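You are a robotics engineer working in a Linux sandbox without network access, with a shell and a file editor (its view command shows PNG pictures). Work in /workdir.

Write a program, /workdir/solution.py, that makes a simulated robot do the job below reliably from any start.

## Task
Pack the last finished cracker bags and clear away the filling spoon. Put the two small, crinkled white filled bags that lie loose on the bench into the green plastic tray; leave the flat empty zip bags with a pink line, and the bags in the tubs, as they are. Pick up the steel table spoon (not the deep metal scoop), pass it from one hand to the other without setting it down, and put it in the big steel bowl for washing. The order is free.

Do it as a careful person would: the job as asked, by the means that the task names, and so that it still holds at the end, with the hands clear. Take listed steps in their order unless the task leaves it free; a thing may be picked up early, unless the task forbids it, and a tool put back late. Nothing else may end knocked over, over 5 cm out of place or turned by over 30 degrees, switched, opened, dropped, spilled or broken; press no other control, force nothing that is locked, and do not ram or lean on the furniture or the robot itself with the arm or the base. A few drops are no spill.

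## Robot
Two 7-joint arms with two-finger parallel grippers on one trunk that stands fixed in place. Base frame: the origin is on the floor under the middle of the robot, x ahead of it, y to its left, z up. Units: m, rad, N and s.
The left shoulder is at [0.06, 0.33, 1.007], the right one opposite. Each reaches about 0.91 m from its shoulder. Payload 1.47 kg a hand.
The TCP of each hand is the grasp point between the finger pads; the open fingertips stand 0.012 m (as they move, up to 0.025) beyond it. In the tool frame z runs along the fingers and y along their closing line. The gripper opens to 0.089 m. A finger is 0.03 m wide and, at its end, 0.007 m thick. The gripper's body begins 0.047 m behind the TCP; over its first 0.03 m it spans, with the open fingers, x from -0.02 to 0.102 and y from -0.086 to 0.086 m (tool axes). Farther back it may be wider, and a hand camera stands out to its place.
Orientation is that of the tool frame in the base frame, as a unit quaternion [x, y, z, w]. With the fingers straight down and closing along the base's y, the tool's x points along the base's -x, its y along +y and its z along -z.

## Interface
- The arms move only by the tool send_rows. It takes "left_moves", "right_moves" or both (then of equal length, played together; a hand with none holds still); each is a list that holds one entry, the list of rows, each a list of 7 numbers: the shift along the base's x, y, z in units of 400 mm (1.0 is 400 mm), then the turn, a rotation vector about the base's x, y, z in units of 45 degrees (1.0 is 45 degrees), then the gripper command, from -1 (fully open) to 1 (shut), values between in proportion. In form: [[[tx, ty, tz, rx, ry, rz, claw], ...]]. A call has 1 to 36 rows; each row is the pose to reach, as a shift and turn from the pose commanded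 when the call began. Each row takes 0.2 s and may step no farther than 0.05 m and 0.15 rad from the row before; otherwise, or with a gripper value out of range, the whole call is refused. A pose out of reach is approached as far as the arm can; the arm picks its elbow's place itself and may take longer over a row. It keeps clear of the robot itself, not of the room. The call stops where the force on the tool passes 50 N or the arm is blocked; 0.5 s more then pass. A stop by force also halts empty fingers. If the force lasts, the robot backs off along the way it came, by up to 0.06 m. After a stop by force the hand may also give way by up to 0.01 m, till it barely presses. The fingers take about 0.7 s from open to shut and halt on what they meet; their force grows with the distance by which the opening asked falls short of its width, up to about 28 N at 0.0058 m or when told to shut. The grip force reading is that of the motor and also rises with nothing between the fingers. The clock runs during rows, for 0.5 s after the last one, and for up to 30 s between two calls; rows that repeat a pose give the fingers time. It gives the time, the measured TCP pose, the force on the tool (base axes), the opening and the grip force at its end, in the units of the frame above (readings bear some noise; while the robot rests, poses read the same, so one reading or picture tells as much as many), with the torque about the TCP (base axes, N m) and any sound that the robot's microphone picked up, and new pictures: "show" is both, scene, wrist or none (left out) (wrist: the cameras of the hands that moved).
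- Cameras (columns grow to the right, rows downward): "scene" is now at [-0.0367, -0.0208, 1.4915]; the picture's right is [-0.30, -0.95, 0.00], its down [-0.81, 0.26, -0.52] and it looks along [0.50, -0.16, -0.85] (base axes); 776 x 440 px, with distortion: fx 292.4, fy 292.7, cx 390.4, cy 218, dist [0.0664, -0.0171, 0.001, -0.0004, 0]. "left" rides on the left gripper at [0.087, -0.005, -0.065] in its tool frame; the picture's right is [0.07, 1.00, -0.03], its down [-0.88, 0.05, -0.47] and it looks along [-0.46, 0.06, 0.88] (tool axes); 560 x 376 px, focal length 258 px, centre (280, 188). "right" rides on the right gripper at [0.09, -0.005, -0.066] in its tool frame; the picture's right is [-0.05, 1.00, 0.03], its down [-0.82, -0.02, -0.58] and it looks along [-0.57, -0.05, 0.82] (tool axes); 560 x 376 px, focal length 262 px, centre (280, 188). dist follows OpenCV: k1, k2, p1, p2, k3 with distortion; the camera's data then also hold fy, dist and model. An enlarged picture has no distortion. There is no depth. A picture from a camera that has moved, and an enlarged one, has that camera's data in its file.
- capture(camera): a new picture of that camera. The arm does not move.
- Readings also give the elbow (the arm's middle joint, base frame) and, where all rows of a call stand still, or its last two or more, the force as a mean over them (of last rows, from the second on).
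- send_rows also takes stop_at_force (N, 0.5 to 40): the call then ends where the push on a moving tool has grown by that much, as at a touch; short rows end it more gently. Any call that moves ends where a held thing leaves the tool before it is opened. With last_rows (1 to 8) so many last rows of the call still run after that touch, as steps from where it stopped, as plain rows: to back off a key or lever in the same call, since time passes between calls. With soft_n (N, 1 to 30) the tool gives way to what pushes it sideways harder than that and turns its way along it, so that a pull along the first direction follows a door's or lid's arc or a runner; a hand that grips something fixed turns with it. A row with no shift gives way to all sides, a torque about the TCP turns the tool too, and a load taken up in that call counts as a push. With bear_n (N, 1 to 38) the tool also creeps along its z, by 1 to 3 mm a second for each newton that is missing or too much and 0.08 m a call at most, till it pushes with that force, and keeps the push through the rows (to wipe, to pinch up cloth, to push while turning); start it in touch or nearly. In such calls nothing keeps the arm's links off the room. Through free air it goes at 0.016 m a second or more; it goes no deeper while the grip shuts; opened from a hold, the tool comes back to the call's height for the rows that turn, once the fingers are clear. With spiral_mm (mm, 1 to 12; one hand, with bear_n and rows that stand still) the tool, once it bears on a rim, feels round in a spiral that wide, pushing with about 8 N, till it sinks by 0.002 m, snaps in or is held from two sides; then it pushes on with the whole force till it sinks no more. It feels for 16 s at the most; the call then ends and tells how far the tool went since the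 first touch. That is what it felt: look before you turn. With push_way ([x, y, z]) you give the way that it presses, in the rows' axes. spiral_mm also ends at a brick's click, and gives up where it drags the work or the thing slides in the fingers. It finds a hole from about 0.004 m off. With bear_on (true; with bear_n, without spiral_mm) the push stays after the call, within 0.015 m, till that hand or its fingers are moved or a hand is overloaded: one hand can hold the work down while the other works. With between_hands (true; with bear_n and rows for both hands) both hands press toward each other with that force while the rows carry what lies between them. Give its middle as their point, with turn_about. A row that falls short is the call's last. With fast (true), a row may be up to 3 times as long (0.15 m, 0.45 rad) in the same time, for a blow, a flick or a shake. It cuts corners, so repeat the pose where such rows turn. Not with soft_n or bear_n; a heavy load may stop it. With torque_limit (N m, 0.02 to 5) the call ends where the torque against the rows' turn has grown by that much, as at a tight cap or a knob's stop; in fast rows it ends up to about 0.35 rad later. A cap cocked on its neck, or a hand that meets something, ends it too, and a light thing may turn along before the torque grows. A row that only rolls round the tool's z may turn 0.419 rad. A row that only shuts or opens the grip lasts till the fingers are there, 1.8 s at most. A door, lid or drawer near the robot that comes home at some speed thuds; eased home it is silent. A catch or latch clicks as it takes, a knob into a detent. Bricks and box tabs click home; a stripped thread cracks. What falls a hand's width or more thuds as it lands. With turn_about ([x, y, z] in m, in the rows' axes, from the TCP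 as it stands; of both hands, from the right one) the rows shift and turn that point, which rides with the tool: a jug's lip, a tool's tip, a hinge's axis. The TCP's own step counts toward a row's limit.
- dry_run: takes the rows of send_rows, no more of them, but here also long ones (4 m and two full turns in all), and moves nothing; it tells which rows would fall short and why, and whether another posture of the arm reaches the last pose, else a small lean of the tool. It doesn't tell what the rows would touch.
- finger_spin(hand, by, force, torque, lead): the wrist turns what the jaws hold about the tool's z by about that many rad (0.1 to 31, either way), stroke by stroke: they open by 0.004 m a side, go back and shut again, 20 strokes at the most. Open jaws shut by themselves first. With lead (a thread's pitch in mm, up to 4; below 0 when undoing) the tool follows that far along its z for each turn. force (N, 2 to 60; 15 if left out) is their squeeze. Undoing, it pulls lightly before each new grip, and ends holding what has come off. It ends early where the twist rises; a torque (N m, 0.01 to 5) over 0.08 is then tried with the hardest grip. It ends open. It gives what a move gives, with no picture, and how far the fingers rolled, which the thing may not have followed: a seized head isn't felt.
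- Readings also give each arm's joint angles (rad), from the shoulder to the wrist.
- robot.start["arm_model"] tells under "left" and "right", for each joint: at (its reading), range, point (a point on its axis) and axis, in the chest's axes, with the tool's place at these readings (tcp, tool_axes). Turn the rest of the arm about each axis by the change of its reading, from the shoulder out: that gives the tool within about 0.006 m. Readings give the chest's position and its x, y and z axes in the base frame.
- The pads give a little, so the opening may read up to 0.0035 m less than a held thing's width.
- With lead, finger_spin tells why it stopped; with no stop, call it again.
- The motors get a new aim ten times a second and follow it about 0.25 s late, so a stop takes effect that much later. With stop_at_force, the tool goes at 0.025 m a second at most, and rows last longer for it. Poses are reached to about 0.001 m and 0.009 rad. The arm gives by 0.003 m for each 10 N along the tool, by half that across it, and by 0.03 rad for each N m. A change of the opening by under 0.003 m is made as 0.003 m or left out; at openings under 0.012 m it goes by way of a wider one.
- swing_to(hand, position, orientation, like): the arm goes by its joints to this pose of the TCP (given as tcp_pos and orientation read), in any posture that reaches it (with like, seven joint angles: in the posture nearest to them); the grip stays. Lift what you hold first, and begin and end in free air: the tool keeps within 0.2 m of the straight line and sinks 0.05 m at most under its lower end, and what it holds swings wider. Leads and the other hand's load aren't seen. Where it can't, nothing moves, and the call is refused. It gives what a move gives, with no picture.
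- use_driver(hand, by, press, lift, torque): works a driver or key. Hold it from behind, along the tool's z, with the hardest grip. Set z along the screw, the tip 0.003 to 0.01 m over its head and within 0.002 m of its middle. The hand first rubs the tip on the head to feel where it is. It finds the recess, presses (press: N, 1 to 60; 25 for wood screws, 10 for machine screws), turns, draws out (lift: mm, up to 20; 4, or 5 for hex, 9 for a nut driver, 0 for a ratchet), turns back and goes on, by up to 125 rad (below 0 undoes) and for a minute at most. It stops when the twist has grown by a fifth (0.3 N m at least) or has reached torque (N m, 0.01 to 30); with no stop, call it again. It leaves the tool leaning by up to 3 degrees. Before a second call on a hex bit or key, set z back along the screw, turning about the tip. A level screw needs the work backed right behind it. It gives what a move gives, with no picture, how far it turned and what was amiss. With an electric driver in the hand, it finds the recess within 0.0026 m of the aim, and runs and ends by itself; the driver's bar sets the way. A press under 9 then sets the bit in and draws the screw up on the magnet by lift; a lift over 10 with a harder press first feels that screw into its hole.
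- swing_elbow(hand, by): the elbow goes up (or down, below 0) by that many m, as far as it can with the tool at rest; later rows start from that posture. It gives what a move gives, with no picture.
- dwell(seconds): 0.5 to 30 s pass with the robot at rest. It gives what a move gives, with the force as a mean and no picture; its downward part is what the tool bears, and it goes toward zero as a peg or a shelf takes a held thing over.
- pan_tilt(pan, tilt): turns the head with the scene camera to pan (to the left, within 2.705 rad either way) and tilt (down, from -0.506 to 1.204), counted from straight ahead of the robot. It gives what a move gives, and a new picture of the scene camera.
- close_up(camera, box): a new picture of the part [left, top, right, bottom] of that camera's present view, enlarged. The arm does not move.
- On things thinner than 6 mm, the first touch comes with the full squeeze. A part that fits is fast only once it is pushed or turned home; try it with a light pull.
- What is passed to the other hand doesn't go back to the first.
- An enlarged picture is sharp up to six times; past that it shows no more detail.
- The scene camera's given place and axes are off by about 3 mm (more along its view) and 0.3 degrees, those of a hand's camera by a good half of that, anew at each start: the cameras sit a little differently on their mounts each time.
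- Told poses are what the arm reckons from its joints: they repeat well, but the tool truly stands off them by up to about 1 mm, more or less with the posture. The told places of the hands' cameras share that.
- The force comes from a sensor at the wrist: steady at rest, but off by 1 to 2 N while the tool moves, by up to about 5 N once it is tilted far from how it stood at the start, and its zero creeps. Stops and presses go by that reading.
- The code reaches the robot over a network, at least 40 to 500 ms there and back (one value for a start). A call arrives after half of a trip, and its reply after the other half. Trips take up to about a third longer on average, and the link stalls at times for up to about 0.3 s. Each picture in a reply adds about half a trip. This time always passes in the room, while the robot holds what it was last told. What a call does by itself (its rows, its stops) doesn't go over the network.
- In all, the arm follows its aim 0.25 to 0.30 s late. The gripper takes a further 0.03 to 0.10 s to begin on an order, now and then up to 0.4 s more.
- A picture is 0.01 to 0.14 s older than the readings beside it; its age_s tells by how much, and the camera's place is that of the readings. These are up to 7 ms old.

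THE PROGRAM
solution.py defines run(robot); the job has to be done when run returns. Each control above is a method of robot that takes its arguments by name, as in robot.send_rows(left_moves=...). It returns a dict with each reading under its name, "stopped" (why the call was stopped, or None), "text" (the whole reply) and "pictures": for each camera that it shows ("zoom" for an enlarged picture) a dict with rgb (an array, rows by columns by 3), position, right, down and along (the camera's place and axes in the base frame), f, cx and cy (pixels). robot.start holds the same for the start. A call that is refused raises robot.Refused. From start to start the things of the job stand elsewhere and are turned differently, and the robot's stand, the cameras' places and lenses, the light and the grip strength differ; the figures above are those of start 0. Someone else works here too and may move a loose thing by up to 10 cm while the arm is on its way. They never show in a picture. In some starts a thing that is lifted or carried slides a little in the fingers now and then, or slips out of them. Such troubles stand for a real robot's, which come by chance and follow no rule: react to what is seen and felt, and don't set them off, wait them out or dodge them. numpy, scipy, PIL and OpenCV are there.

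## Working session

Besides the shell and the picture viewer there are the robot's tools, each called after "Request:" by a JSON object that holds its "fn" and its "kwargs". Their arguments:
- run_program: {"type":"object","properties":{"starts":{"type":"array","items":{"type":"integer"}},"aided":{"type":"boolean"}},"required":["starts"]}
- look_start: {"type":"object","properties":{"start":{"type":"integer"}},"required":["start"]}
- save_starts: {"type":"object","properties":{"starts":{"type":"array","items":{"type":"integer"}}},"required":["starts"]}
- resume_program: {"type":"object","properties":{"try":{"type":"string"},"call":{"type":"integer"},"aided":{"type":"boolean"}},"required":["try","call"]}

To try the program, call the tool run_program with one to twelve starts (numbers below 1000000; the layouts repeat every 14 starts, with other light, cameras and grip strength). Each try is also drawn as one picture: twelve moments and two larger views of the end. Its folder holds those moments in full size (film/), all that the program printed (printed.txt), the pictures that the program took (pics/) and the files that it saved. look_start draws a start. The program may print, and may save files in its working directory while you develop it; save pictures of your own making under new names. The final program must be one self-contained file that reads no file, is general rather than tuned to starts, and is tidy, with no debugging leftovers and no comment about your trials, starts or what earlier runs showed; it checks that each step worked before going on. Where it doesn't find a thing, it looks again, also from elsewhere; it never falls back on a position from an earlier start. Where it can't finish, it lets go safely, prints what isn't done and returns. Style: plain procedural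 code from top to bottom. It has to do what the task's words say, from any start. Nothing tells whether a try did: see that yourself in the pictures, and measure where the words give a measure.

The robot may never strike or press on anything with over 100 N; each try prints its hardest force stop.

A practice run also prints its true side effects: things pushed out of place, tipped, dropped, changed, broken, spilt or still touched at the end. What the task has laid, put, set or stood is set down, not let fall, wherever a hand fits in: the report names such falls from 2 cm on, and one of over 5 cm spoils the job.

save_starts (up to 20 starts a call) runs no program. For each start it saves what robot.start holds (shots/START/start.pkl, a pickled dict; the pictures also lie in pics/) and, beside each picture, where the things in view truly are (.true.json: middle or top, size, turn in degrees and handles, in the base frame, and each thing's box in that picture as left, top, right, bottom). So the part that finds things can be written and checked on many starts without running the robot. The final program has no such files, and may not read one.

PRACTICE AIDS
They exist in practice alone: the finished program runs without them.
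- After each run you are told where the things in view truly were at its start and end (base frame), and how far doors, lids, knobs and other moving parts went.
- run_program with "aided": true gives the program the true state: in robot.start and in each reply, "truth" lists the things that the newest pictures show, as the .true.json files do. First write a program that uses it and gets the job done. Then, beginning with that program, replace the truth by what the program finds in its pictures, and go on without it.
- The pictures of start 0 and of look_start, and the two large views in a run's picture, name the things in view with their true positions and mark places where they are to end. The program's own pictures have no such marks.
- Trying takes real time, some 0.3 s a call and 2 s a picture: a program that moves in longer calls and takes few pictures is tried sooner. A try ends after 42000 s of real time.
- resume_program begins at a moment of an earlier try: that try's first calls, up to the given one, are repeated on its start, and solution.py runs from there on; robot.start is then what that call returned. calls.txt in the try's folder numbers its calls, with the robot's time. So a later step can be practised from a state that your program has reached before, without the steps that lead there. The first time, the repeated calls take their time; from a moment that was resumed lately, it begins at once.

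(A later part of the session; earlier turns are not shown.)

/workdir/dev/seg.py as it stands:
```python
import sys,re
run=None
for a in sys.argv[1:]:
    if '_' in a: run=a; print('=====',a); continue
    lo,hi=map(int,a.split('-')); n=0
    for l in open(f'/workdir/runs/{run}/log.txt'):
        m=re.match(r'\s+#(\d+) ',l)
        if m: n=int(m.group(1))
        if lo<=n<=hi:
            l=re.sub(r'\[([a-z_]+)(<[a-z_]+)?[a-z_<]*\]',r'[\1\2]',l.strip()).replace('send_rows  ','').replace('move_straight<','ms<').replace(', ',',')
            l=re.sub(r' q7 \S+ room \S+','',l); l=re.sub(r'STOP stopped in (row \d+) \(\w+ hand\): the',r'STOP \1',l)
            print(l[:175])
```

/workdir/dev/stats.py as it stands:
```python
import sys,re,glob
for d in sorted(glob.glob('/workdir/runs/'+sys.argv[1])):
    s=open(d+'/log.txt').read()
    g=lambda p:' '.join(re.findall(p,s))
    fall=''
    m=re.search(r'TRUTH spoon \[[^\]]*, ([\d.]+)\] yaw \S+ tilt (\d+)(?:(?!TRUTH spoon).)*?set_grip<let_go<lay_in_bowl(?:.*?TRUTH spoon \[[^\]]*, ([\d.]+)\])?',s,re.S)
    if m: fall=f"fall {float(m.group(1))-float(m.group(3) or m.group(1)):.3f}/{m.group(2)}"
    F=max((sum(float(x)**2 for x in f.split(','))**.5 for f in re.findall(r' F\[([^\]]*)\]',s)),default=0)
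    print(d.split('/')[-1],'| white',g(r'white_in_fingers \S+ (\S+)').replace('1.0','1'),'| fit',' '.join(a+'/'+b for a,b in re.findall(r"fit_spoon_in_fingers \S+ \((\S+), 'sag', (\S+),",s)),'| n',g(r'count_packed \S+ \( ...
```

Request:
{"fn": "run_program", "kwargs": {"starts": [25,38,39,52,53,66,26,27,29,31,36,41], "aided": true}}

```text
start 25: the program ran to its end; ended at 309 s after 112 calls; force stops 0; side effects: none; picture: runs/015_start25/film.png
truly, at the start (base frame, m): fresh cracker bag middle [0.446, 0.579, 0.74], turned -47.0 degrees; green tray top [0.705, 0.205, 0.734], turned -39.0 degrees; fresh cracker bag middle [0.488, 0.469, 0.74], turned -45.0 degrees; spoon middle [0.286, 0.53, 0.738], turned 45.0 degrees; mixing bowl top [0.542, 0.804, 0.734], turned -52.0 degrees; mixed cracker bag middle [0.657, 0.579, 0.927], turned 115.0 degrees; mixed cracker bag middle [0.624, 0.559, 0.883], turned -79.0 degrees; mixed cracker bag middle [0.667, 0.509, 0.91], turned 21.0 degrees; mixed cracker bag middle [0.627, 0.635, 0.895], turned -115.0 degrees; mixed cracker bag middle [0.677, 0.605, 0.918], turned -130.0 degrees; mixed cracker bag middle [0.703, 0.557, 0.916], turned -36.0 degrees; mixed cracker bag middle [0.679, 0.492, 0.87], turned 159.0 degrees; mixed cracker bag middle [0.689, 0.573, 0.878], turned -151.0 degrees; mixed cracker bag middle [0.628, 0.618, 0.83], turned -122.0 degrees; mixed cracker bag middle [0.672, 0.645, 0.87], turned -118.0 degrees; mixed cracker bag middle [0.724, 0.547, 0.895], turned -74.0 degrees
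truly, at the end (base frame, m): fresh cracker bag middle [0.681, 0.167, 0.742]; green tray top [0.705, 0.205, 0.734], turned -39.0 degrees; fresh cracker bag middle [0.737, 0.242, 0.742]; spoon middle [0.557, 0.794, 0.779], turned 109.0 degrees; mixing bowl top [0.549, 0.807, 0.734], turned -51.0 degrees; mixed cracker bag middle [0.657, 0.579, 0.927], turned 115.0 degrees; mixed cracker bag middle [0.624, 0.559, 0.883], turned -79.0 degrees; mixed cracker bag middle [0.627, 0.635, 0.895], turned -115.0 degrees; mixed cracker bag middle [0.667, 0.509, 0.91], turned 21.0 degrees; mixed cracker bag middle [0.677, 0.605, 0.918], turned -130.0 degrees; mixed cracker bag middle [0.703, 0.557, 0.916], turned -36.0 degrees; mixed cracker bag middle [0.633, 0.546, 0.832], turned -63.0 degrees; mixed cracker bag middle [0.679, 0.492, 0.87], turned 159.0 degrees; mixed cracker bag middle [0.628, 0.618, 0.83], turned -122.0 degrees; mixed cracker bag middle [0.684, 0.675, 0.918], turned -149.0 degrees; mixed cracker bag middle [0.672, 0.645, 0.87], turned -118.0 degrees
#112 cpu 53.7

start 38: the program ran to its end; ended at 377 s after 130 calls; force stops 0; side effects: none; picture: runs/015_start38/film.png
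truly, at the start (base frame, m): fresh cracker bag middle [0.228, 0.648, 0.739], turned 93.0 degrees; green tray top [0.581, 0.376, 0.733], turned -41.0 degrees; fresh cracker bag middle [0.368, 0.693, 0.739], turned 72.0 degrees; spoon middle [0.178, 0.83, 0.738], turned 47.0 degrees
truly, at the end (base frame, m): fresh cracker bag middle [0.548, 0.332, 0.742]; green tray top [0.581, 0.376, 0.733], turned -41.0 degrees; fresh cracker bag middle [0.61, 0.406, 0.742]; spoon middle [0.464, 0.971, 0.777], turned 156.0 degrees; mixing bowl top [0.438, 0.981, 0.733], turned -23.0 degrees; mixed cracker bag middle [0.552, 0.681, 0.909], turned 20.0 degrees; mixed cracker bag middle [0.563, 0.663, 0.87], turned 157.0 degrees; mixed cracker bag middle [0.544, 0.751, 0.927], turned 114.0 degrees; mixed cracker bag middle [0.511, 0.732, 0.882], turned -81.0 degrees; mixed cracker bag middle [0.589, 0.728, 0.916], turned -37.0 degrees; mixed cracker bag middle [0.632, 0.656, 0.913], turned 19.0 degrees; mixed cracker bag middle [0.619, 0.705, 0.926], turned 103.0 degrees; mixed cracker bag middle [0.564, 0.777, 0.917], turned -131.0 degrees; mixed cracker bag middle [0.516, 0.808, 0.895], turned -117.0 degrees; mixed cracker bag middle [0.582, 0.707, 0.844], turned 41.0 degrees; mixed cracker bag middle [0.656, 0.747, 0.941], turned -42.0 degrees
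#72 Trouble: the left hand's move ended early (stopped in row 6 (left hand): the held thing left the tool; the commanded pose is now the measured one).
#130 cpu 58.9

start 39: the program ran to its end; ended at 293 s after 107 calls; force stops 0; side effects: none; picture: runs/015_start39/film.png
truly, at the start (base frame, m): fresh cracker bag middle [0.446, 0.579, 0.74], turned -47.0 degrees; green tray top [0.705, 0.205, 0.734], turned -39.0 degrees; fresh cracker bag middle [0.488, 0.469, 0.74], turned -45.0 degrees; spoon middle [0.286, 0.53, 0.738], turned 45.0 degrees; mixing bowl top [0.542, 0.804, 0.734], turned -52.0 degrees; mixed cracker bag middle [0.657, 0.579, 0.927], turned 115.0 degrees; mixed cracker bag middle [0.667, 0.51, 0.91], turned 21.0 degrees; mixed cracker bag middle [0.624, 0.559, 0.883], turned -79.0 degrees; mixed cracker bag middle [0.627, 0.635, 0.895], turned -115.0 degrees; mixed cracker bag middle [0.676, 0.605, 0.918], turned -130.0 degrees; mixed cracker bag middle [0.703, 0.557, 0.916], turned -36.0 degrees; mixed cracker bag middle [0.678, 0.492, 0.87], turned 159.0 degrees; mixed cracker bag middle [0.689, 0.573, 0.878], turned -151.0 degrees; mixed cracker bag middle [0.733, 0.535, 0.927], turned 105.0 degrees; mixed cracker bag middle [0.724, 0.547, 0.895], turned -74.0 degrees; mixed cracker bag middle [0.628, 0.618, 0.83], turned -122.0 degrees
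truly, at the end (base frame, m): fresh cracker bag middle [0.677, 0.166, 0.742]; green tray top [0.705, 0.205, 0.734], turned -39.0 degrees; fresh cracker bag middle [0.738, 0.24, 0.742]; spoon middle [0.555, 0.784, 0.778], turned 109.0 degrees; mixing bowl top [0.545, 0.809, 0.734], turned -50.0 degrees; mixed cracker bag middle [0.657, 0.579, 0.927], turned 115.0 degrees; mixed cracker bag middle [0.624, 0.559, 0.883], turned -79.0 degrees; mixed cracker bag middle [0.627, 0.635, 0.895], turned -115.0 degrees; mixed cracker bag middle [0.667, 0.51, 0.91], turned 21.0 degrees; mixed cracker bag middle [0.676, 0.605, 0.918], turned -130.0 degrees; mixed cracker bag middle [0.703, 0.557, 0.916], turned -36.0 degrees; mixed cracker bag middle [0.678, 0.492, 0.87], turned 159.0 degrees; mixed cracker bag middle [0.627, 0.618, 0.83], turned -122.0 degrees; mixed cracker bag middle [0.684, 0.675, 0.918], turned -149.0 degrees; mixed cracker bag middle [0.672, 0.645, 0.87], turned -118.0 degrees; mixed cracker bag middle [0.733, 0.535, 0.927], turned 105.0 degrees
#107 cpu 52.6

start 52: the program ran to its end; ended at 308 s after 108 calls; force stops 0; side effects: none; picture: runs/015_start52/film.png
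truly, at the start (base frame, m): fresh cracker bag middle [0.228, 0.648, 0.739], turned 93.0 degrees; green tray top [0.581, 0.376, 0.733], turned -41.0 degrees; fresh cracker bag middle [0.368, 0.693, 0.739], turned 72.0 degrees; spoon middle [0.178, 0.83, 0.738], turned 47.0 degrees
truly, at the end (base frame, m): fresh cracker bag middle [0.609, 0.407, 0.742]; green tray top [0.581, 0.376, 0.733], turned -41.0 degrees; fresh cracker bag middle [0.548, 0.337, 0.742]; spoon middle [0.462, 0.973, 0.777], turned 155.0 degrees; mixing bowl top [0.437, 0.984, 0.733], turned -25.0 degrees; mixed cracker bag middle [0.552, 0.681, 0.909], turned 20.0 degrees; mixed cracker bag middle [0.563, 0.663, 0.87], turned 157.0 degrees; mixed cracker bag middle [0.544, 0.751, 0.927], turned 114.0 degrees; mixed cracker bag middle [0.511, 0.732, 0.882], turned -81.0 degrees; mixed cracker bag middle [0.589, 0.728, 0.916], turned -37.0 degrees; mixed cracker bag middle [0.632, 0.656, 0.913], turned 19.0 degrees; mixed cracker bag middle [0.619, 0.705, 0.926], turned 103.0 degrees; mixed cracker bag middle [0.564, 0.777, 0.917], turned -131.0 degrees; mixed cracker bag middle [0.516, 0.808, 0.895], turned -117.0 degrees; mixed cracker bag middle [0.582, 0.707, 0.844], turned 41.0 degrees; mixed cracker bag middle [0.656, 0.747, 0.941], turned -42.0 degrees
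#108 cpu 50.1

start 53: the program ran to its end; ended at 390 s after 134 calls; force stops 0; side effects: none; picture: runs/015_start53/film.png
truly, at the start (base frame, m): fresh cracker bag middle [0.446, 0.579, 0.74], turned -47.0 degrees; green tray top [0.705, 0.205, 0.734], turned -39.0 degrees; fresh cracker bag middle [0.488, 0.469, 0.74], turned -45.0 degrees; spoon middle [0.286, 0.53, 0.738], turned 45.0 degrees; mixing bowl top [0.542, 0.804, 0.734], turned -52.0 degrees; mixed cracker bag middle [0.657, 0.579, 0.927], turned 115.0 degrees; mixed cracker bag middle [0.624, 0.559, 0.883], turned -79.0 degrees; mixed cracker bag middle [0.667, 0.509, 0.91], turned 21.0 degrees; mixed cracker bag middle [0.627, 0.635, 0.895], turned -115.0 degrees; mixed cracker bag middle [0.677, 0.605, 0.918], turned -130.0 degrees; mixed cracker bag middle [0.703, 0.557, 0.916], turned -36.0 degrees; mixed cracker bag middle [0.679, 0.492, 0.87], turned 159.0 degrees; mixed cracker bag middle [0.689, 0.573, 0.878], turned -151.0 degrees; mixed cracker bag middle [0.684, 0.675, 0.918], turned -149.0 degrees; mixed cracker bag middle [0.628, 0.618, 0.83], turned -122.0 degrees; mixed cracker bag middle [0.672, 0.645, 0.87], turned -118.0 degrees
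truly, at the end (base frame, m): fresh cracker bag middle [0.675, 0.172, 0.742]; green tray top [0.705, 0.205, 0.734], turned -39.0 degrees; fresh cracker bag middle [0.739, 0.241, 0.742]; spoon middle [0.562, 0.782, 0.779], turned 132.0 degrees; mixing bowl top [0.547, 0.806, 0.734], turned -51.0 degrees; mixed cracker bag middle [0.657, 0.579, 0.927], turned 115.0 degrees; mixed cracker bag middle [0.624, 0.559, 0.883], turned -79.0 degrees; mixed cracker bag middle [0.627, 0.635, 0.895], turned -115.0 degrees; mixed cracker bag middle [0.667, 0.509, 0.91], turned 21.0 degrees; mixed cracker bag middle [0.677, 0.605, 0.918], turned -130.0 degrees; mixed cracker bag middle [0.703, 0.557, 0.916], turned -36.0 degrees; mixed cracker bag middle [0.633, 0.546, 0.832], turned -63.0 degrees; mixed cracker bag middle [0.679, 0.492, 0.87], turned 159.0 degrees; mixed cracker bag middle [0.628, 0.618, 0.83], turned -122.0 degrees; mixed cracker bag middle [0.684, 0.675, 0.918], turned -149.0 degrees; mixed cracker bag middle [0.672, 0.645, 0.87], turned -118.0 degrees
#67 Trouble: the spoon is not where it seemed to be.
#83 Trouble: the left hand's move ended early (stopped in row 5 (left hand): the held thing left the tool; the commanded pose is now the measured one).
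#134 cpu 63.6

start 66: the program ran to its end; ended at 405 s after 136 calls; force stops 0; side effects: spoon on the floor; mixing bowl was pushed out of place; picture: runs/015_start66/film.png
truly, at the start (base frame, m): fresh cracker bag middle [0.228, 0.648, 0.739], turned 93.0 degrees; green tray top [0.581, 0.376, 0.733], turned -41.0 degrees; fresh cracker bag middle [0.368, 0.693, 0.739], turned 72.0 degrees; spoon middle [0.178, 0.83, 0.738], turned 47.0 degrees
truly, at the end (base frame, m): fresh cracker bag middle [0.612, 0.407, 0.742]; green tray top [0.581, 0.376, 0.733], turned -41.0 degrees; fresh cracker bag middle [0.555, 0.337, 0.742]; spoon middle [0.434, 0.319, 0.023], turned 129.0 degrees; mixing bowl top [0.183, 0.518, 0.017], turned -57.0 degrees; mixed cracker bag middle [0.552, 0.681, 0.909], turned 20.0 degrees; mixed cracker bag middle [0.563, 0.663, 0.87], turned 157.0 degrees; mixed cracker bag middle [0.544, 0.751, 0.927], turned 114.0 degrees; mixed cracker bag middle [0.51, 0.732, 0.882], turned -81.0 degrees; mixed cracker bag middle [0.589, 0.728, 0.916], turned -37.0 degrees; mixed cracker bag middle [0.632, 0.656, 0.913], turned 19.0 degrees; mixed cracker bag middle [0.619, 0.705, 0.926], turned 103.0 degrees; mixed cracker bag middle [0.564, 0.777, 0.917], turned -131.0 degrees; mixed cracker bag middle [0.516, 0.808, 0.895], turned -117.0 degrees; mixed cracker bag middle [0.582, 0.707, 0.844], turned 41.0 degrees; mixed cracker bag middle [0.656, 0.747, 0.941], turned -42.0 degrees
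#108 Trouble: the left hand's move ended early (stopped in row 17 (left hand): the arm was blocked (upper arm on the other arm); the commanded pose is now the measured one).
#134 Trouble: no loose spoon is to be seen.
#134 Not done: the spoon was not seen to be in the bowl.
#136 cpu 73.2

start 26: the program ran to its end; ended at 306 s after 107 calls; force stops 0; side effects: none; picture: runs/015_start26/film.png
truly, at the start (base frame, m): fresh cracker bag middle [0.388, 0.01, 0.723], turned 46.0 degrees; green tray top [0.862, -0.097, 0.717], turned 3.0 degrees; fresh cracker bag middle [0.512, -0.024, 0.723], turned 93.0 degrees; spoon middle [0.345, -0.147, 0.722], turned 168.0 degrees; mixing bowl top [0.332, 0.218, 0.717], turned 2.0 degrees; mixed cracker bag middle [0.528, 0.235, 0.902], turned -106.0 degrees; mixed cracker bag middle [0.571, 0.237, 0.907], turned -168.0 degrees; mixed cracker bag middle [0.513, 0.167, 0.879], turned -73.0 degrees; mixed cracker bag middle [0.57, 0.178, 0.902], turned -87.0 degrees; mixed cracker bag middle [0.574, 0.146, 0.911], turned 158.0 degrees; mixed cracker bag middle [0.579, 0.185, 0.882], turned 156.0 degrees; mixed cracker bag middle [0.521, 0.228, 0.845], turned -120.0 degrees; mixed cracker bag middle [0.54, 0.205, 0.853], turned -75.0 degrees; mixed cracker bag middle [0.594, 0.283, 0.88], turned -163.0 degrees; mixed cracker bag middle [0.622, 0.161, 0.9], turned 7.0 degrees; mixed cracker bag middle [0.657, 0.221, 0.925], turned 2.0 degrees
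truly, at the end (base frame, m): fresh cracker bag middle [0.803, -0.149, 0.727]; green tray top [0.862, -0.097, 0.717], turned 3.0 degrees; fresh cracker bag middle [0.768, -0.057, 0.726]; spoon middle [0.343, 0.24, 0.761], turned -118.0 degrees; mixing bowl top [0.331, 0.216, 0.717], turned 3.0 degrees; kitchen scale tare button middle [0.468, 0.467, 0.733], slid to -0.0 (shut 0.0, open 0.002); mixed cracker bag middle [0.528, 0.235, 0.902], turned -106.0 degrees; pink bowl middle [0.584, 0.478, 0.774], turned -19.0 degrees; mixed cracker bag middle [0.594, 0.283, 0.88], turned -163.0 degrees; mixed cracker bag middle [0.571, 0.237, 0.907], turned -168.0 degrees
truly, parts that move: kitchen scale tare button slides from 0 (shut) to 2 (open) mm: -0 at the start, -0 to -0 on the way, -0 at the end
#66 Trouble: the spoon is not where it seemed to be.
#107 cpu 58.4

start 27: the program ran to its end; ended at 260 s after 94 calls; force stops 0; side effects: none; picture: runs/015_start27/film.png
truly, at the start (base frame, m): fresh cracker bag middle [0.656, 0.099, 0.723], turned -76.0 degrees; green tray top [0.928, -0.373, 0.717], turned 142.0 degrees; fresh cracker bag middle [0.719, 0.0, 0.723], turned 43.0 degrees; spoon middle [0.51, 0.068, 0.722], turned -46.0 degrees
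truly, at the end (base frame, m): fresh cracker bag middle [0.854, -0.373, 0.725]; green tray top [0.928, -0.373, 0.717], turned 142.0 degrees; fresh cracker bag middle [0.913, -0.301, 0.726]; spoon middle [0.787, 0.312, 0.762], turned -44.0 degrees
#94 cpu 48.5

start 29: the program ran to its end; ended at 259 s after 91 calls; force stops 0; side effects: none; picture: runs/015_start29/film.png
truly, at the start (base frame, m): fresh cracker bag middle [0.568, 0.039, 0.726], turned 59.0 degrees; fresh cracker bag middle [0.615, -0.069, 0.726], turned 119.0 degrees; spoon middle [0.43, -0.023, 0.725], turned 146.0 degrees; mixing bowl top [0.718, 0.225, 0.72], turned -59.0 degrees; mixed cracker bag middle [0.809, -0.082, 0.896], turned 14.0 degrees; mixed cracker bag middle [0.773, -0.027, 0.869], turned -87.0 degrees; empty zip bag middle [0.689, -0.207, 0.717], its own corners [[0.651, -0.249, 0.717], [0.712, -0.259, 0.717], [0.726, -0.168, 0.717], [0.665, -0.158, 0.716]], 100% lying open; empty zip bag middle [0.696, -0.191, 0.718], its own corners [[0.667, -0.241, 0.718], [0.729, -0.237, 0.718], [0.724, -0.146, 0.718], [0.663, -0.149, 0.716]], 100% lying open; mixed cracker bag middle [0.818, -0.101, 0.856], turned 151.0 degrees; mixed cracker bag middle [0.808, -0.012, 0.914], turned 108.0 degrees; empty zip bag middle [0.709, -0.177, 0.719], its own corners [[0.762, -0.195, 0.718], [0.747, -0.135, 0.719], [0.658, -0.158, 0.717], [0.673, -0.218, 0.719]], 100% lying open
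truly, at the end (base frame, m): fresh cracker bag middle [0.791, -0.462, 0.729]; green tray top [0.89, -0.469, 0.72], turned -36.0 degrees; fresh cracker bag middle [0.87, -0.401, 0.729]; spoon middle [0.709, 0.242, 0.765], turned -59.0 degrees; mixing bowl top [0.719, 0.224, 0.72], turned -58.0 degrees
#91 cpu 49.0

start 31: the program ran to its end; ended at 275 s after 107 calls; force stops 0; side effects: none; picture: runs/015_start31/film.png
truly, at the start (base frame, m): fresh cracker bag middle [0.364, -0.172, 0.737], turned 52.0 degrees; green tray top [0.933, -0.309, 0.731], turned -177.0 degrees; fresh cracker bag middle [0.483, -0.198, 0.737], turned 85.0 degrees; spoon middle [0.352, -0.273, 0.736], turned 9.0 degrees; mixing bowl top [0.347, 0.083, 0.731], turned 99.0 degrees; mixed cracker bag middle [0.536, 0.056, 0.915], turned -115.0 degrees; mixed cracker bag middle [0.568, -0.038, 0.924], turned 150.0 degrees; mixed cracker bag middle [0.511, -0.009, 0.893], turned -81.0 degrees; mixed cracker bag middle [0.578, 0.051, 0.921], turned -176.0 degrees; mixed cracker bag middle [0.569, -0.006, 0.915], turned -95.0 degrees; mixed cracker bag middle [0.579, -0.001, 0.896], turned 148.0 degrees; mixed cracker bag middle [0.543, 0.024, 0.867], turned -83.0 degrees; mixed cracker bag middle [0.527, 0.05, 0.858], turned -128.0 degrees; mixed cracker bag middle [0.607, 0.094, 0.894], turned -172.0 degrees; mixed cracker bag middle [0.618, -0.031, 0.914], turned -1.0 degrees; mixed cracker bag middle [0.661, 0.024, 0.939], turned -6.0 degrees
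truly, at the end (base frame, m): fresh cracker bag middle [0.878, -0.365, 0.74]; green tray top [0.933, -0.309, 0.731], turned -177.0 degrees; fresh cracker bag middle [0.874, -0.272, 0.739]; spoon middle [0.351, 0.105, 0.775], turned -101.0 degrees; mixing bowl top [0.347, 0.083, 0.731], turned 99.0 degrees
truly, parts that move: kitchen scale tare button slides from 0 (shut) to 2 (open) mm: -0 at the start, -0 to -0 on the way, -0 at the end
#70 Trouble: the right hand's move ended early (stopped in row 6 (right hand): the held thing left the tool; the commanded pose is now the measured one).
#107 cpu 54.5

start 36: the program ran to its end; ended at 251 s after 95 calls; force stops 0; side effects: none; picture: runs/015_start36/film.png
truly, at the start (base frame, m): fresh cracker bag middle [0.446, 0.128, 0.735], turned 64.0 degrees; green tray top [0.799, -0.337, 0.729], turned -40.0 degrees; fresh cracker bag middle [0.514, -0.15, 0.735], turned 143.0 degrees; spoon middle [0.354, 0.008, 0.734], turned 117.0 degrees; mixing bowl top [0.65, 0.266, 0.729], turned -42.0 degrees; mixed cracker bag middle [0.727, 0.094, 0.89], turned -116.0 degrees; steel mixing bowl middle [0.65, 0.266, 0.787], turned -42.0 degrees; mixed cracker bag middle [0.757, 0.038, 0.922], turned 114.0 degrees; mixed cracker bag middle [0.723, 0.018, 0.878], turned -80.0 degrees; mixed cracker bag middle [0.777, 0.064, 0.913], turned -131.0 degrees; mixed cracker bag middle [0.785, 0.134, 0.913], turned -150.0 degrees; mixed cracker bag middle [0.728, 0.077, 0.825], turned -123.0 degrees; mixed cracker bag middle [0.773, 0.104, 0.865], turned -118.0 degrees; mixed cracker bag middle [0.775, 0.134, 0.856], turned -163.0 degrees; mixed cracker bag middle [0.817, 0.106, 0.919], turned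 149.0 degrees; mixed cracker bag middle [0.766, -0.032, 0.905], turned 20.0 degrees
truly, at the end (base frame, m): fresh cracker bag middle [0.758, -0.243, 0.738]; green tray top [0.799, -0.337, 0.729], turned -40.0 degrees; fresh cracker bag middle [0.766, -0.38, 0.737]; spoon middle [0.647, 0.282, 0.773], turned -82.0 degrees; mixing bowl top [0.65, 0.265, 0.729], turned -42.0 degrees
truly, parts that move: kitchen scale tare button slides from 0 (shut) to 2 (open) mm: -0 at the start, -0 to -0 on the way, -0 at the end
#95 cpu 50.2

start 41: the program ran to its end; ended at 259 s after 93 calls; force stops 0; side effects: none; picture: runs/015_start41/film.png
truly, at the start (base frame, m): fresh cracker bag middle [0.656, 0.099, 0.723], turned -76.0 degrees; green tray top [0.928, -0.373, 0.717], turned 142.0 degrees; fresh cracker bag middle [0.719, 0.0, 0.723], turned 43.0 degrees; spoon middle [0.51, 0.068, 0.722], turned -46.0 degrees
truly, at the end (base frame, m): fresh cracker bag middle [0.825, -0.353, 0.725]; green tray top [0.928, -0.373, 0.717], turned 142.0 degrees; fresh cracker bag middle [0.889, -0.278, 0.725]; spoon middle [0.789, 0.309, 0.762], turned -45.0 degrees
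#93 cpu 48.6
```

```bash
cd /workdir/dev; python stats.py '015*'
```

```text
015_start25 | white 1 1 1 1 | fit 0.74/6 0.8/6 | n 313 615 | edges 0.00432 fall 0.001/16 | F 4 1 1 1 4 1 1 9 9 13 9 9
015_start26 | white 1 1 1 1 | fit 0.75/0 0.79/3 | n 320 651 | edges 0.0005 fall 0.011/22 | F 2 
015_start27 | white 1 1 1 1 | fit 0.86/0 0.55/0 | n 312 636 | edges 0.00152 fall 0.000/17 | F 2 
015_start29 | white 1 1 1 1 | fit 0.74/0 0.52/3 | n 313 635 | edges 0.00105 fall 0.003/21 | F 1 
015_start31 | white 1 1 1 1 | fit 0.79/0 0.8/0 0.74/3 | n 318 644 | edges 0.00056 fall 0.016/27 | F 2 
015_start36 | white 1 1 1 1 | fit 0.73/3 0.72/3 | n 315 618 | edges 0.0007 fall 0.008/18 | F 2 
015_start38 | white 1 1 1 1 | fit 0.61/-3 0.82/-3 0.52/12 0.54/15 | n 323 641 | edges 0.00262 fall 0.017/24 | F 4 3 4 4 15 6 6 8 9 9 9 19 7 8 3
015_start39 | white 1 1 1 1 | fit 0.68/3 0.8/6 | n 313 651 | edges 0.0036 fall 0.005/29 | F 5 3 4 4 3 7 7 7 11 7 8 1
015_start41 | white 1 1 1 1 | fit 0.91/3 0.69/3 | n 319 633 | edges 0.00214 fall 0.011/17 | F 2 
015_start52 | white 1 1 1 1 | fit 0.74/3 0.66/3 | n 317 647 | edges 0.00219 fall 0.012/27 | F 4 3 3 3 15 6 6 8 9 9 17 6 7 2
015_start53 | white 1 1 1 1 | fit 0.76/3 0.79/6 0.79/3 | n 315 632 | edges 0.003 fall 0.003/93 | F 3 3 4 3 3 7 8 8
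015_start66 | white 1 0.72 1 1 | fit 0.6/-12 0.54/3 0.61/3 | n 323 636 | edges 0.00114 fall 0.013/31 | F 8 1 4 3 14 7 8 8 22 33 33 34 34 33 33
```

```bash
cd /workdir/dev && ls && python seg.py 015_start66 88-115 | cut -c1-260
```

```text
bak
base.py
brief.py
build.sh
clean.py
data.py
e1.py
e2.py
e3.py
edit.py
ev1.py
ev2.py
ev3.py
ev_hand.py
flat.py
kin.py
mock.py
mv.py
new1.py
new2.py
off.py
p1_head.py
p2_arm.py
p3_see.py
p4_job.py
p9_log.py
seg.py
stats.py
t1.py
t2.py
t3.py
t4.py
t5.py
t6.py
t7.py
t8.py
tilts.py
vw.py
x_wad.py
x_wad2.py
===== 015_start66
#88 t=246.9 [travel<look_from_above] L rows 14 p[0.4159,0.9444,1.0086] w0.0501 g0.0 F[-0.5,-0.7,-0.2] gap 0.042
#89 t=246.9 capture left [look<look_from_above]
fit_rim (0.0s): (0.4,[0.439,0.981],0.851)
find_bowl (0.1s): {'place': [0.439,0.981,0.729],'held by': None}
#90 t=250.4 [travel<pick_bowl] L rows 9 p[0.3115,0.9074,0.8975] w0.0501 g0.0 F[-0.6,-0.7,-0.1] gap 0.038
#91 t=257.5 [touch<pick_bowl] L rows 27 p[0.3416,0.9244,0.8247] w0.0501 g0.0 F[-0.4,-0.6,0.1] gap 0.014
TRUTH spoon [0.334,-0.5,1.097] yaw 121.0 tilt 35
#92 t=259.9 [set_grip<pick_bowl] L rows 2 p[0.3419,0.9247,0.8257] w0.0188 g26.8 F[-0.4,-0.3,-0.1] gap 0.000
TRUTH mixing bowl [0.445,0.987,0.74] yaw -26.0 tilt None
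TRUTH steel mixing bowl [0.444,0.987,0.798] yaw -26.0 tilt 1
#93 t=262.3 [ms<lift] L rows 3 p[0.3417,0.925,0.8558] w0.0188 g26.3 F[-0.4,-0.4,-3.3] gap 0.097
TRUTH mixing bowl [0.448,0.99,0.777] yaw -26.0 tilt None
TRUTH steel mixing bowl [0.445,0.988,0.835] yaw -26.0 tilt 4
#94 t=265.5 [ms<bring_bowl_and_lay_in] L rows 12 p[0.2896,1.0328,0.9246] w0.0188 g26.1 F[-0.5,-0.5,-3.4] gap 0.187
TRUTH mixing bowl [0.396,1.097,0.845] yaw -26.0 tilt None
TRUTH steel mixing bowl [0.393,1.095,0.903] yaw -26.0 tilt 3
#95 t=274.7 [bring_bowl_and_lay_in<clear_spoon] L rows 36 p[0.2208,0.5865,0.9251] w0.0196 g25.4 F[-0.6,-0.4,-3.3] gap 0.099
TRUTH spoon [0.334,-0.5,1.097] yaw 122.0 tilt 35
TRUTH steel mixing bowl [0.294,0.51,0.875] yaw -102.0 tilt 14
#96 t=278.3 [bring_bowl_and_lay_in<clear_spoon] L rows 14 p[0.3157,0.4177,0.925] w0.0193 g24.8 F[-0.6,-0.5,-3.5] gap 0.059
TRUTH spoon [0.334,-0.5,1.096] yaw 122.0 tilt 35
TRUTH mixing bowl [0.34,0.316,0.83] yaw -129.0 tilt None
TRUTH steel mixing bowl [0.345,0.31,0.888] yaw -129.0 tilt 7
#97 t=287.7 [travel<lay_in_bowl] R rows 36 p[0.3356,0.0491,1.0921] w0.0112 g27.7 F[-0.3,0.3,-0.5] gap 0.169
TRUTH spoon [0.374,0.027,1.065] yaw -29.0 tilt 38
TRUTH mixing bowl [0.339,0.316,0.83] yaw -130.0 tilt None
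TRUTH steel mixing bowl [0.344,0.31,0.888] yaw -130.0 tilt 8
#98 t=290.7 [travel<lay_in_bowl] R rows 10 p[0.2867,0.2879,1.0815] w0.0112 g27.9 F[-0.3,0.2,-0.6] gap 0.042
TRUTH spoon [0.33,0.305,1.059] yaw 22.0 tilt 30
#99 t=290.7 capture right [look<lay_in_bowl]
TRUTH spoon [0.33,0.305,1.06] yaw 23.0 tilt 30
#100 t=294.1 [ms<lay_in_bowl] R rows 7 p[0.2856,0.2894,1.0014] w0.0112 g28.0 F[-0.1,0.1,-0.5] gap 0.036
TRUTH spoon [0.329,0.307,0.979] yaw 23.0 tilt 30
#101 t=300.4 [touch<lower_spoon] R rows 36 p[0.2858,0.2894,0.9541] w0.0112 g28.2 F[-0.2,0.3,-0.3] gap 0.036
TRUTH spoon [0.33,0.306,0.932] yaw 23.0 tilt 30
#102 t=303.0 [lower_spoon<lay_in_bowl] R rows 9 p[0.3254,0.3022,0.9687] w0.0112 g27.7 F[-1.5,0.0,-0.3] gap 0.038
TRUTH spoon [0.369,0.319,0.947] yaw 23.0 tilt 31
TRUTH mixing bowl [0.339,0.316,0.83] yaw -129.0 tilt None
TRUTH steel mixing bowl [0.345,0.31,0.888] yaw -129.0 tilt 8
#103 t=307.0 [lower_spoon<lay_in_bowl] R rows 15 p[0.287,0.2881,0.9121] w0.0112 g28.1 F[0.0,0.2,-0.3] gap 0.021
TRUTH spoon [0.331,0.305,0.89] yaw 23.0 tilt 31
#104 t=308.4 [set_grip<let_go] R rows 2 p[0.287,0.2881,0.9122] w0.0297 g0.1 F[-0.1,0.2,0.3] gap 0.021
TRUTH spoon [0.323,0.301,0.877] yaw 22.0 tilt 26
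#105 t=309.6 [lay_in_bowl<bring_bowl_and_lay_in] R rows 15 p[0.2867,0.2884,0.9308] w0.0297 g0.1 F[-0.1,0.3,0.1] gap 0.028
#106 t=309.6 capture right [look<lay_in_bowl]
new_edges_in_bowl (0.0s): 0.00114
#107 t=311.2 [travel<park] R rows 36 p[0.2866,0.2885,0.9308] w0.0297 g0.1 F[-0.3,0.4,0.0] gap 0.028
#108 t=315.3 [bring_bowl_and_lay_in<clear_spoon] L rows 36 p[0.2,0.5328,0.8751] w0.0193 g25.3 F[-3.3,-5.1,-5.5] gap 0.059 STOP row 17 arm was blocked (upper arm on the other a
TRUTH spoon [0.228,0.403,0.836] yaw 53.0 tilt 48
TRUTH mixing bowl [0.222,0.426,0.787] yaw -108.0 tilt None
TRUTH steel mixing bowl [0.244,0.43,0.841] yaw -108.0 tilt 22
Trouble: the left hand's move ended early (stopped in row 17 (left hand): the arm was blocked (upper arm on the other arm); the commanded pose is now the measured one).
#109 t=317.0 [set_grip<recover] L rows 2 p[0.1989,0.531,0.8752] w0.0395 g0.0 F[-0.4,-0.9,0.6] gap 0.057 STOP row 1 arm was blocked (hand on something outside); the commanded p
TRUTH spoon [0.231,0.407,0.752] yaw 73.0 tilt 38
TRUTH mixing bowl [0.21,0.456,0.719] yaw -106.0 tilt None
TRUTH steel mixing bowl [0.238,0.441,0.768] yaw -106.0 tilt 33
#110 t=318.1 [recover] R rows 6 p[0.2803,0.301,0.9295] w0.0297 g0.0 F[-0.3,0.1,0.0] gap 0.021
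TRUTH spoon [0.235,0.403,0.752] yaw 77.0 tilt 36
TRUTH mixing bowl [0.208,0.454,0.719] yaw -106.0 tilt None
TRUTH steel mixing bowl [0.237,0.44,0.768] yaw -106.0 tilt 33
#111 t=319.2 [travel<park] R rows 36 p[0.2803,0.301,0.9296] w0.0297 g0.0 F[-0.2,0.0,0.2] gap 0.021
TRUTH spoon [0.242,0.395,0.749] yaw 84.0 tilt 35
TRUTH steel mixing bowl [0.235,0.437,0.768] yaw -104.0 tilt 34
#112 t=321.9 [travel<park] L rows 9 p[0.3557,0.5361,1.1273] w0.0395 g0.0 F[-0.7,-0.8,0.1] gap 0.046
TRUTH spoon [0.244,0.391,0.749] yaw 85.0 tilt 36
TRUTH steel mixing bowl [0.235,0.435,0.767] yaw -103.0 tilt 34
#113 t=330.2 [travel<look_from_above] R rows 36 p[0.3479,0.3129,1.034] w0.0297 g0.1 F[0.0,-0.2,0.0] gap 0.102
TRUTH spoon [0.246,0.388,0.75] yaw 85.0 tilt 38
TRUTH steel mixing bowl [0.235,0.433,0.766] yaw -103.0 tilt 33
#114 t=332.4 [travel<look_from_above] R rows 7 p[0.2981,0.325,1.0337] w0.0297 g0.0 F[-0.1,0.1,0.2] gap 0.078
TRUTH spoon [0.246,0.387,0.75] yaw 85.0 tilt 38
#115 t=332.4 capture right [look<look_from_above]
TRUTH mixing bowl [0.205,0.441,0.717] yaw -103.0 tilt None
find_loose (1.6s): ('spoon',[])
```

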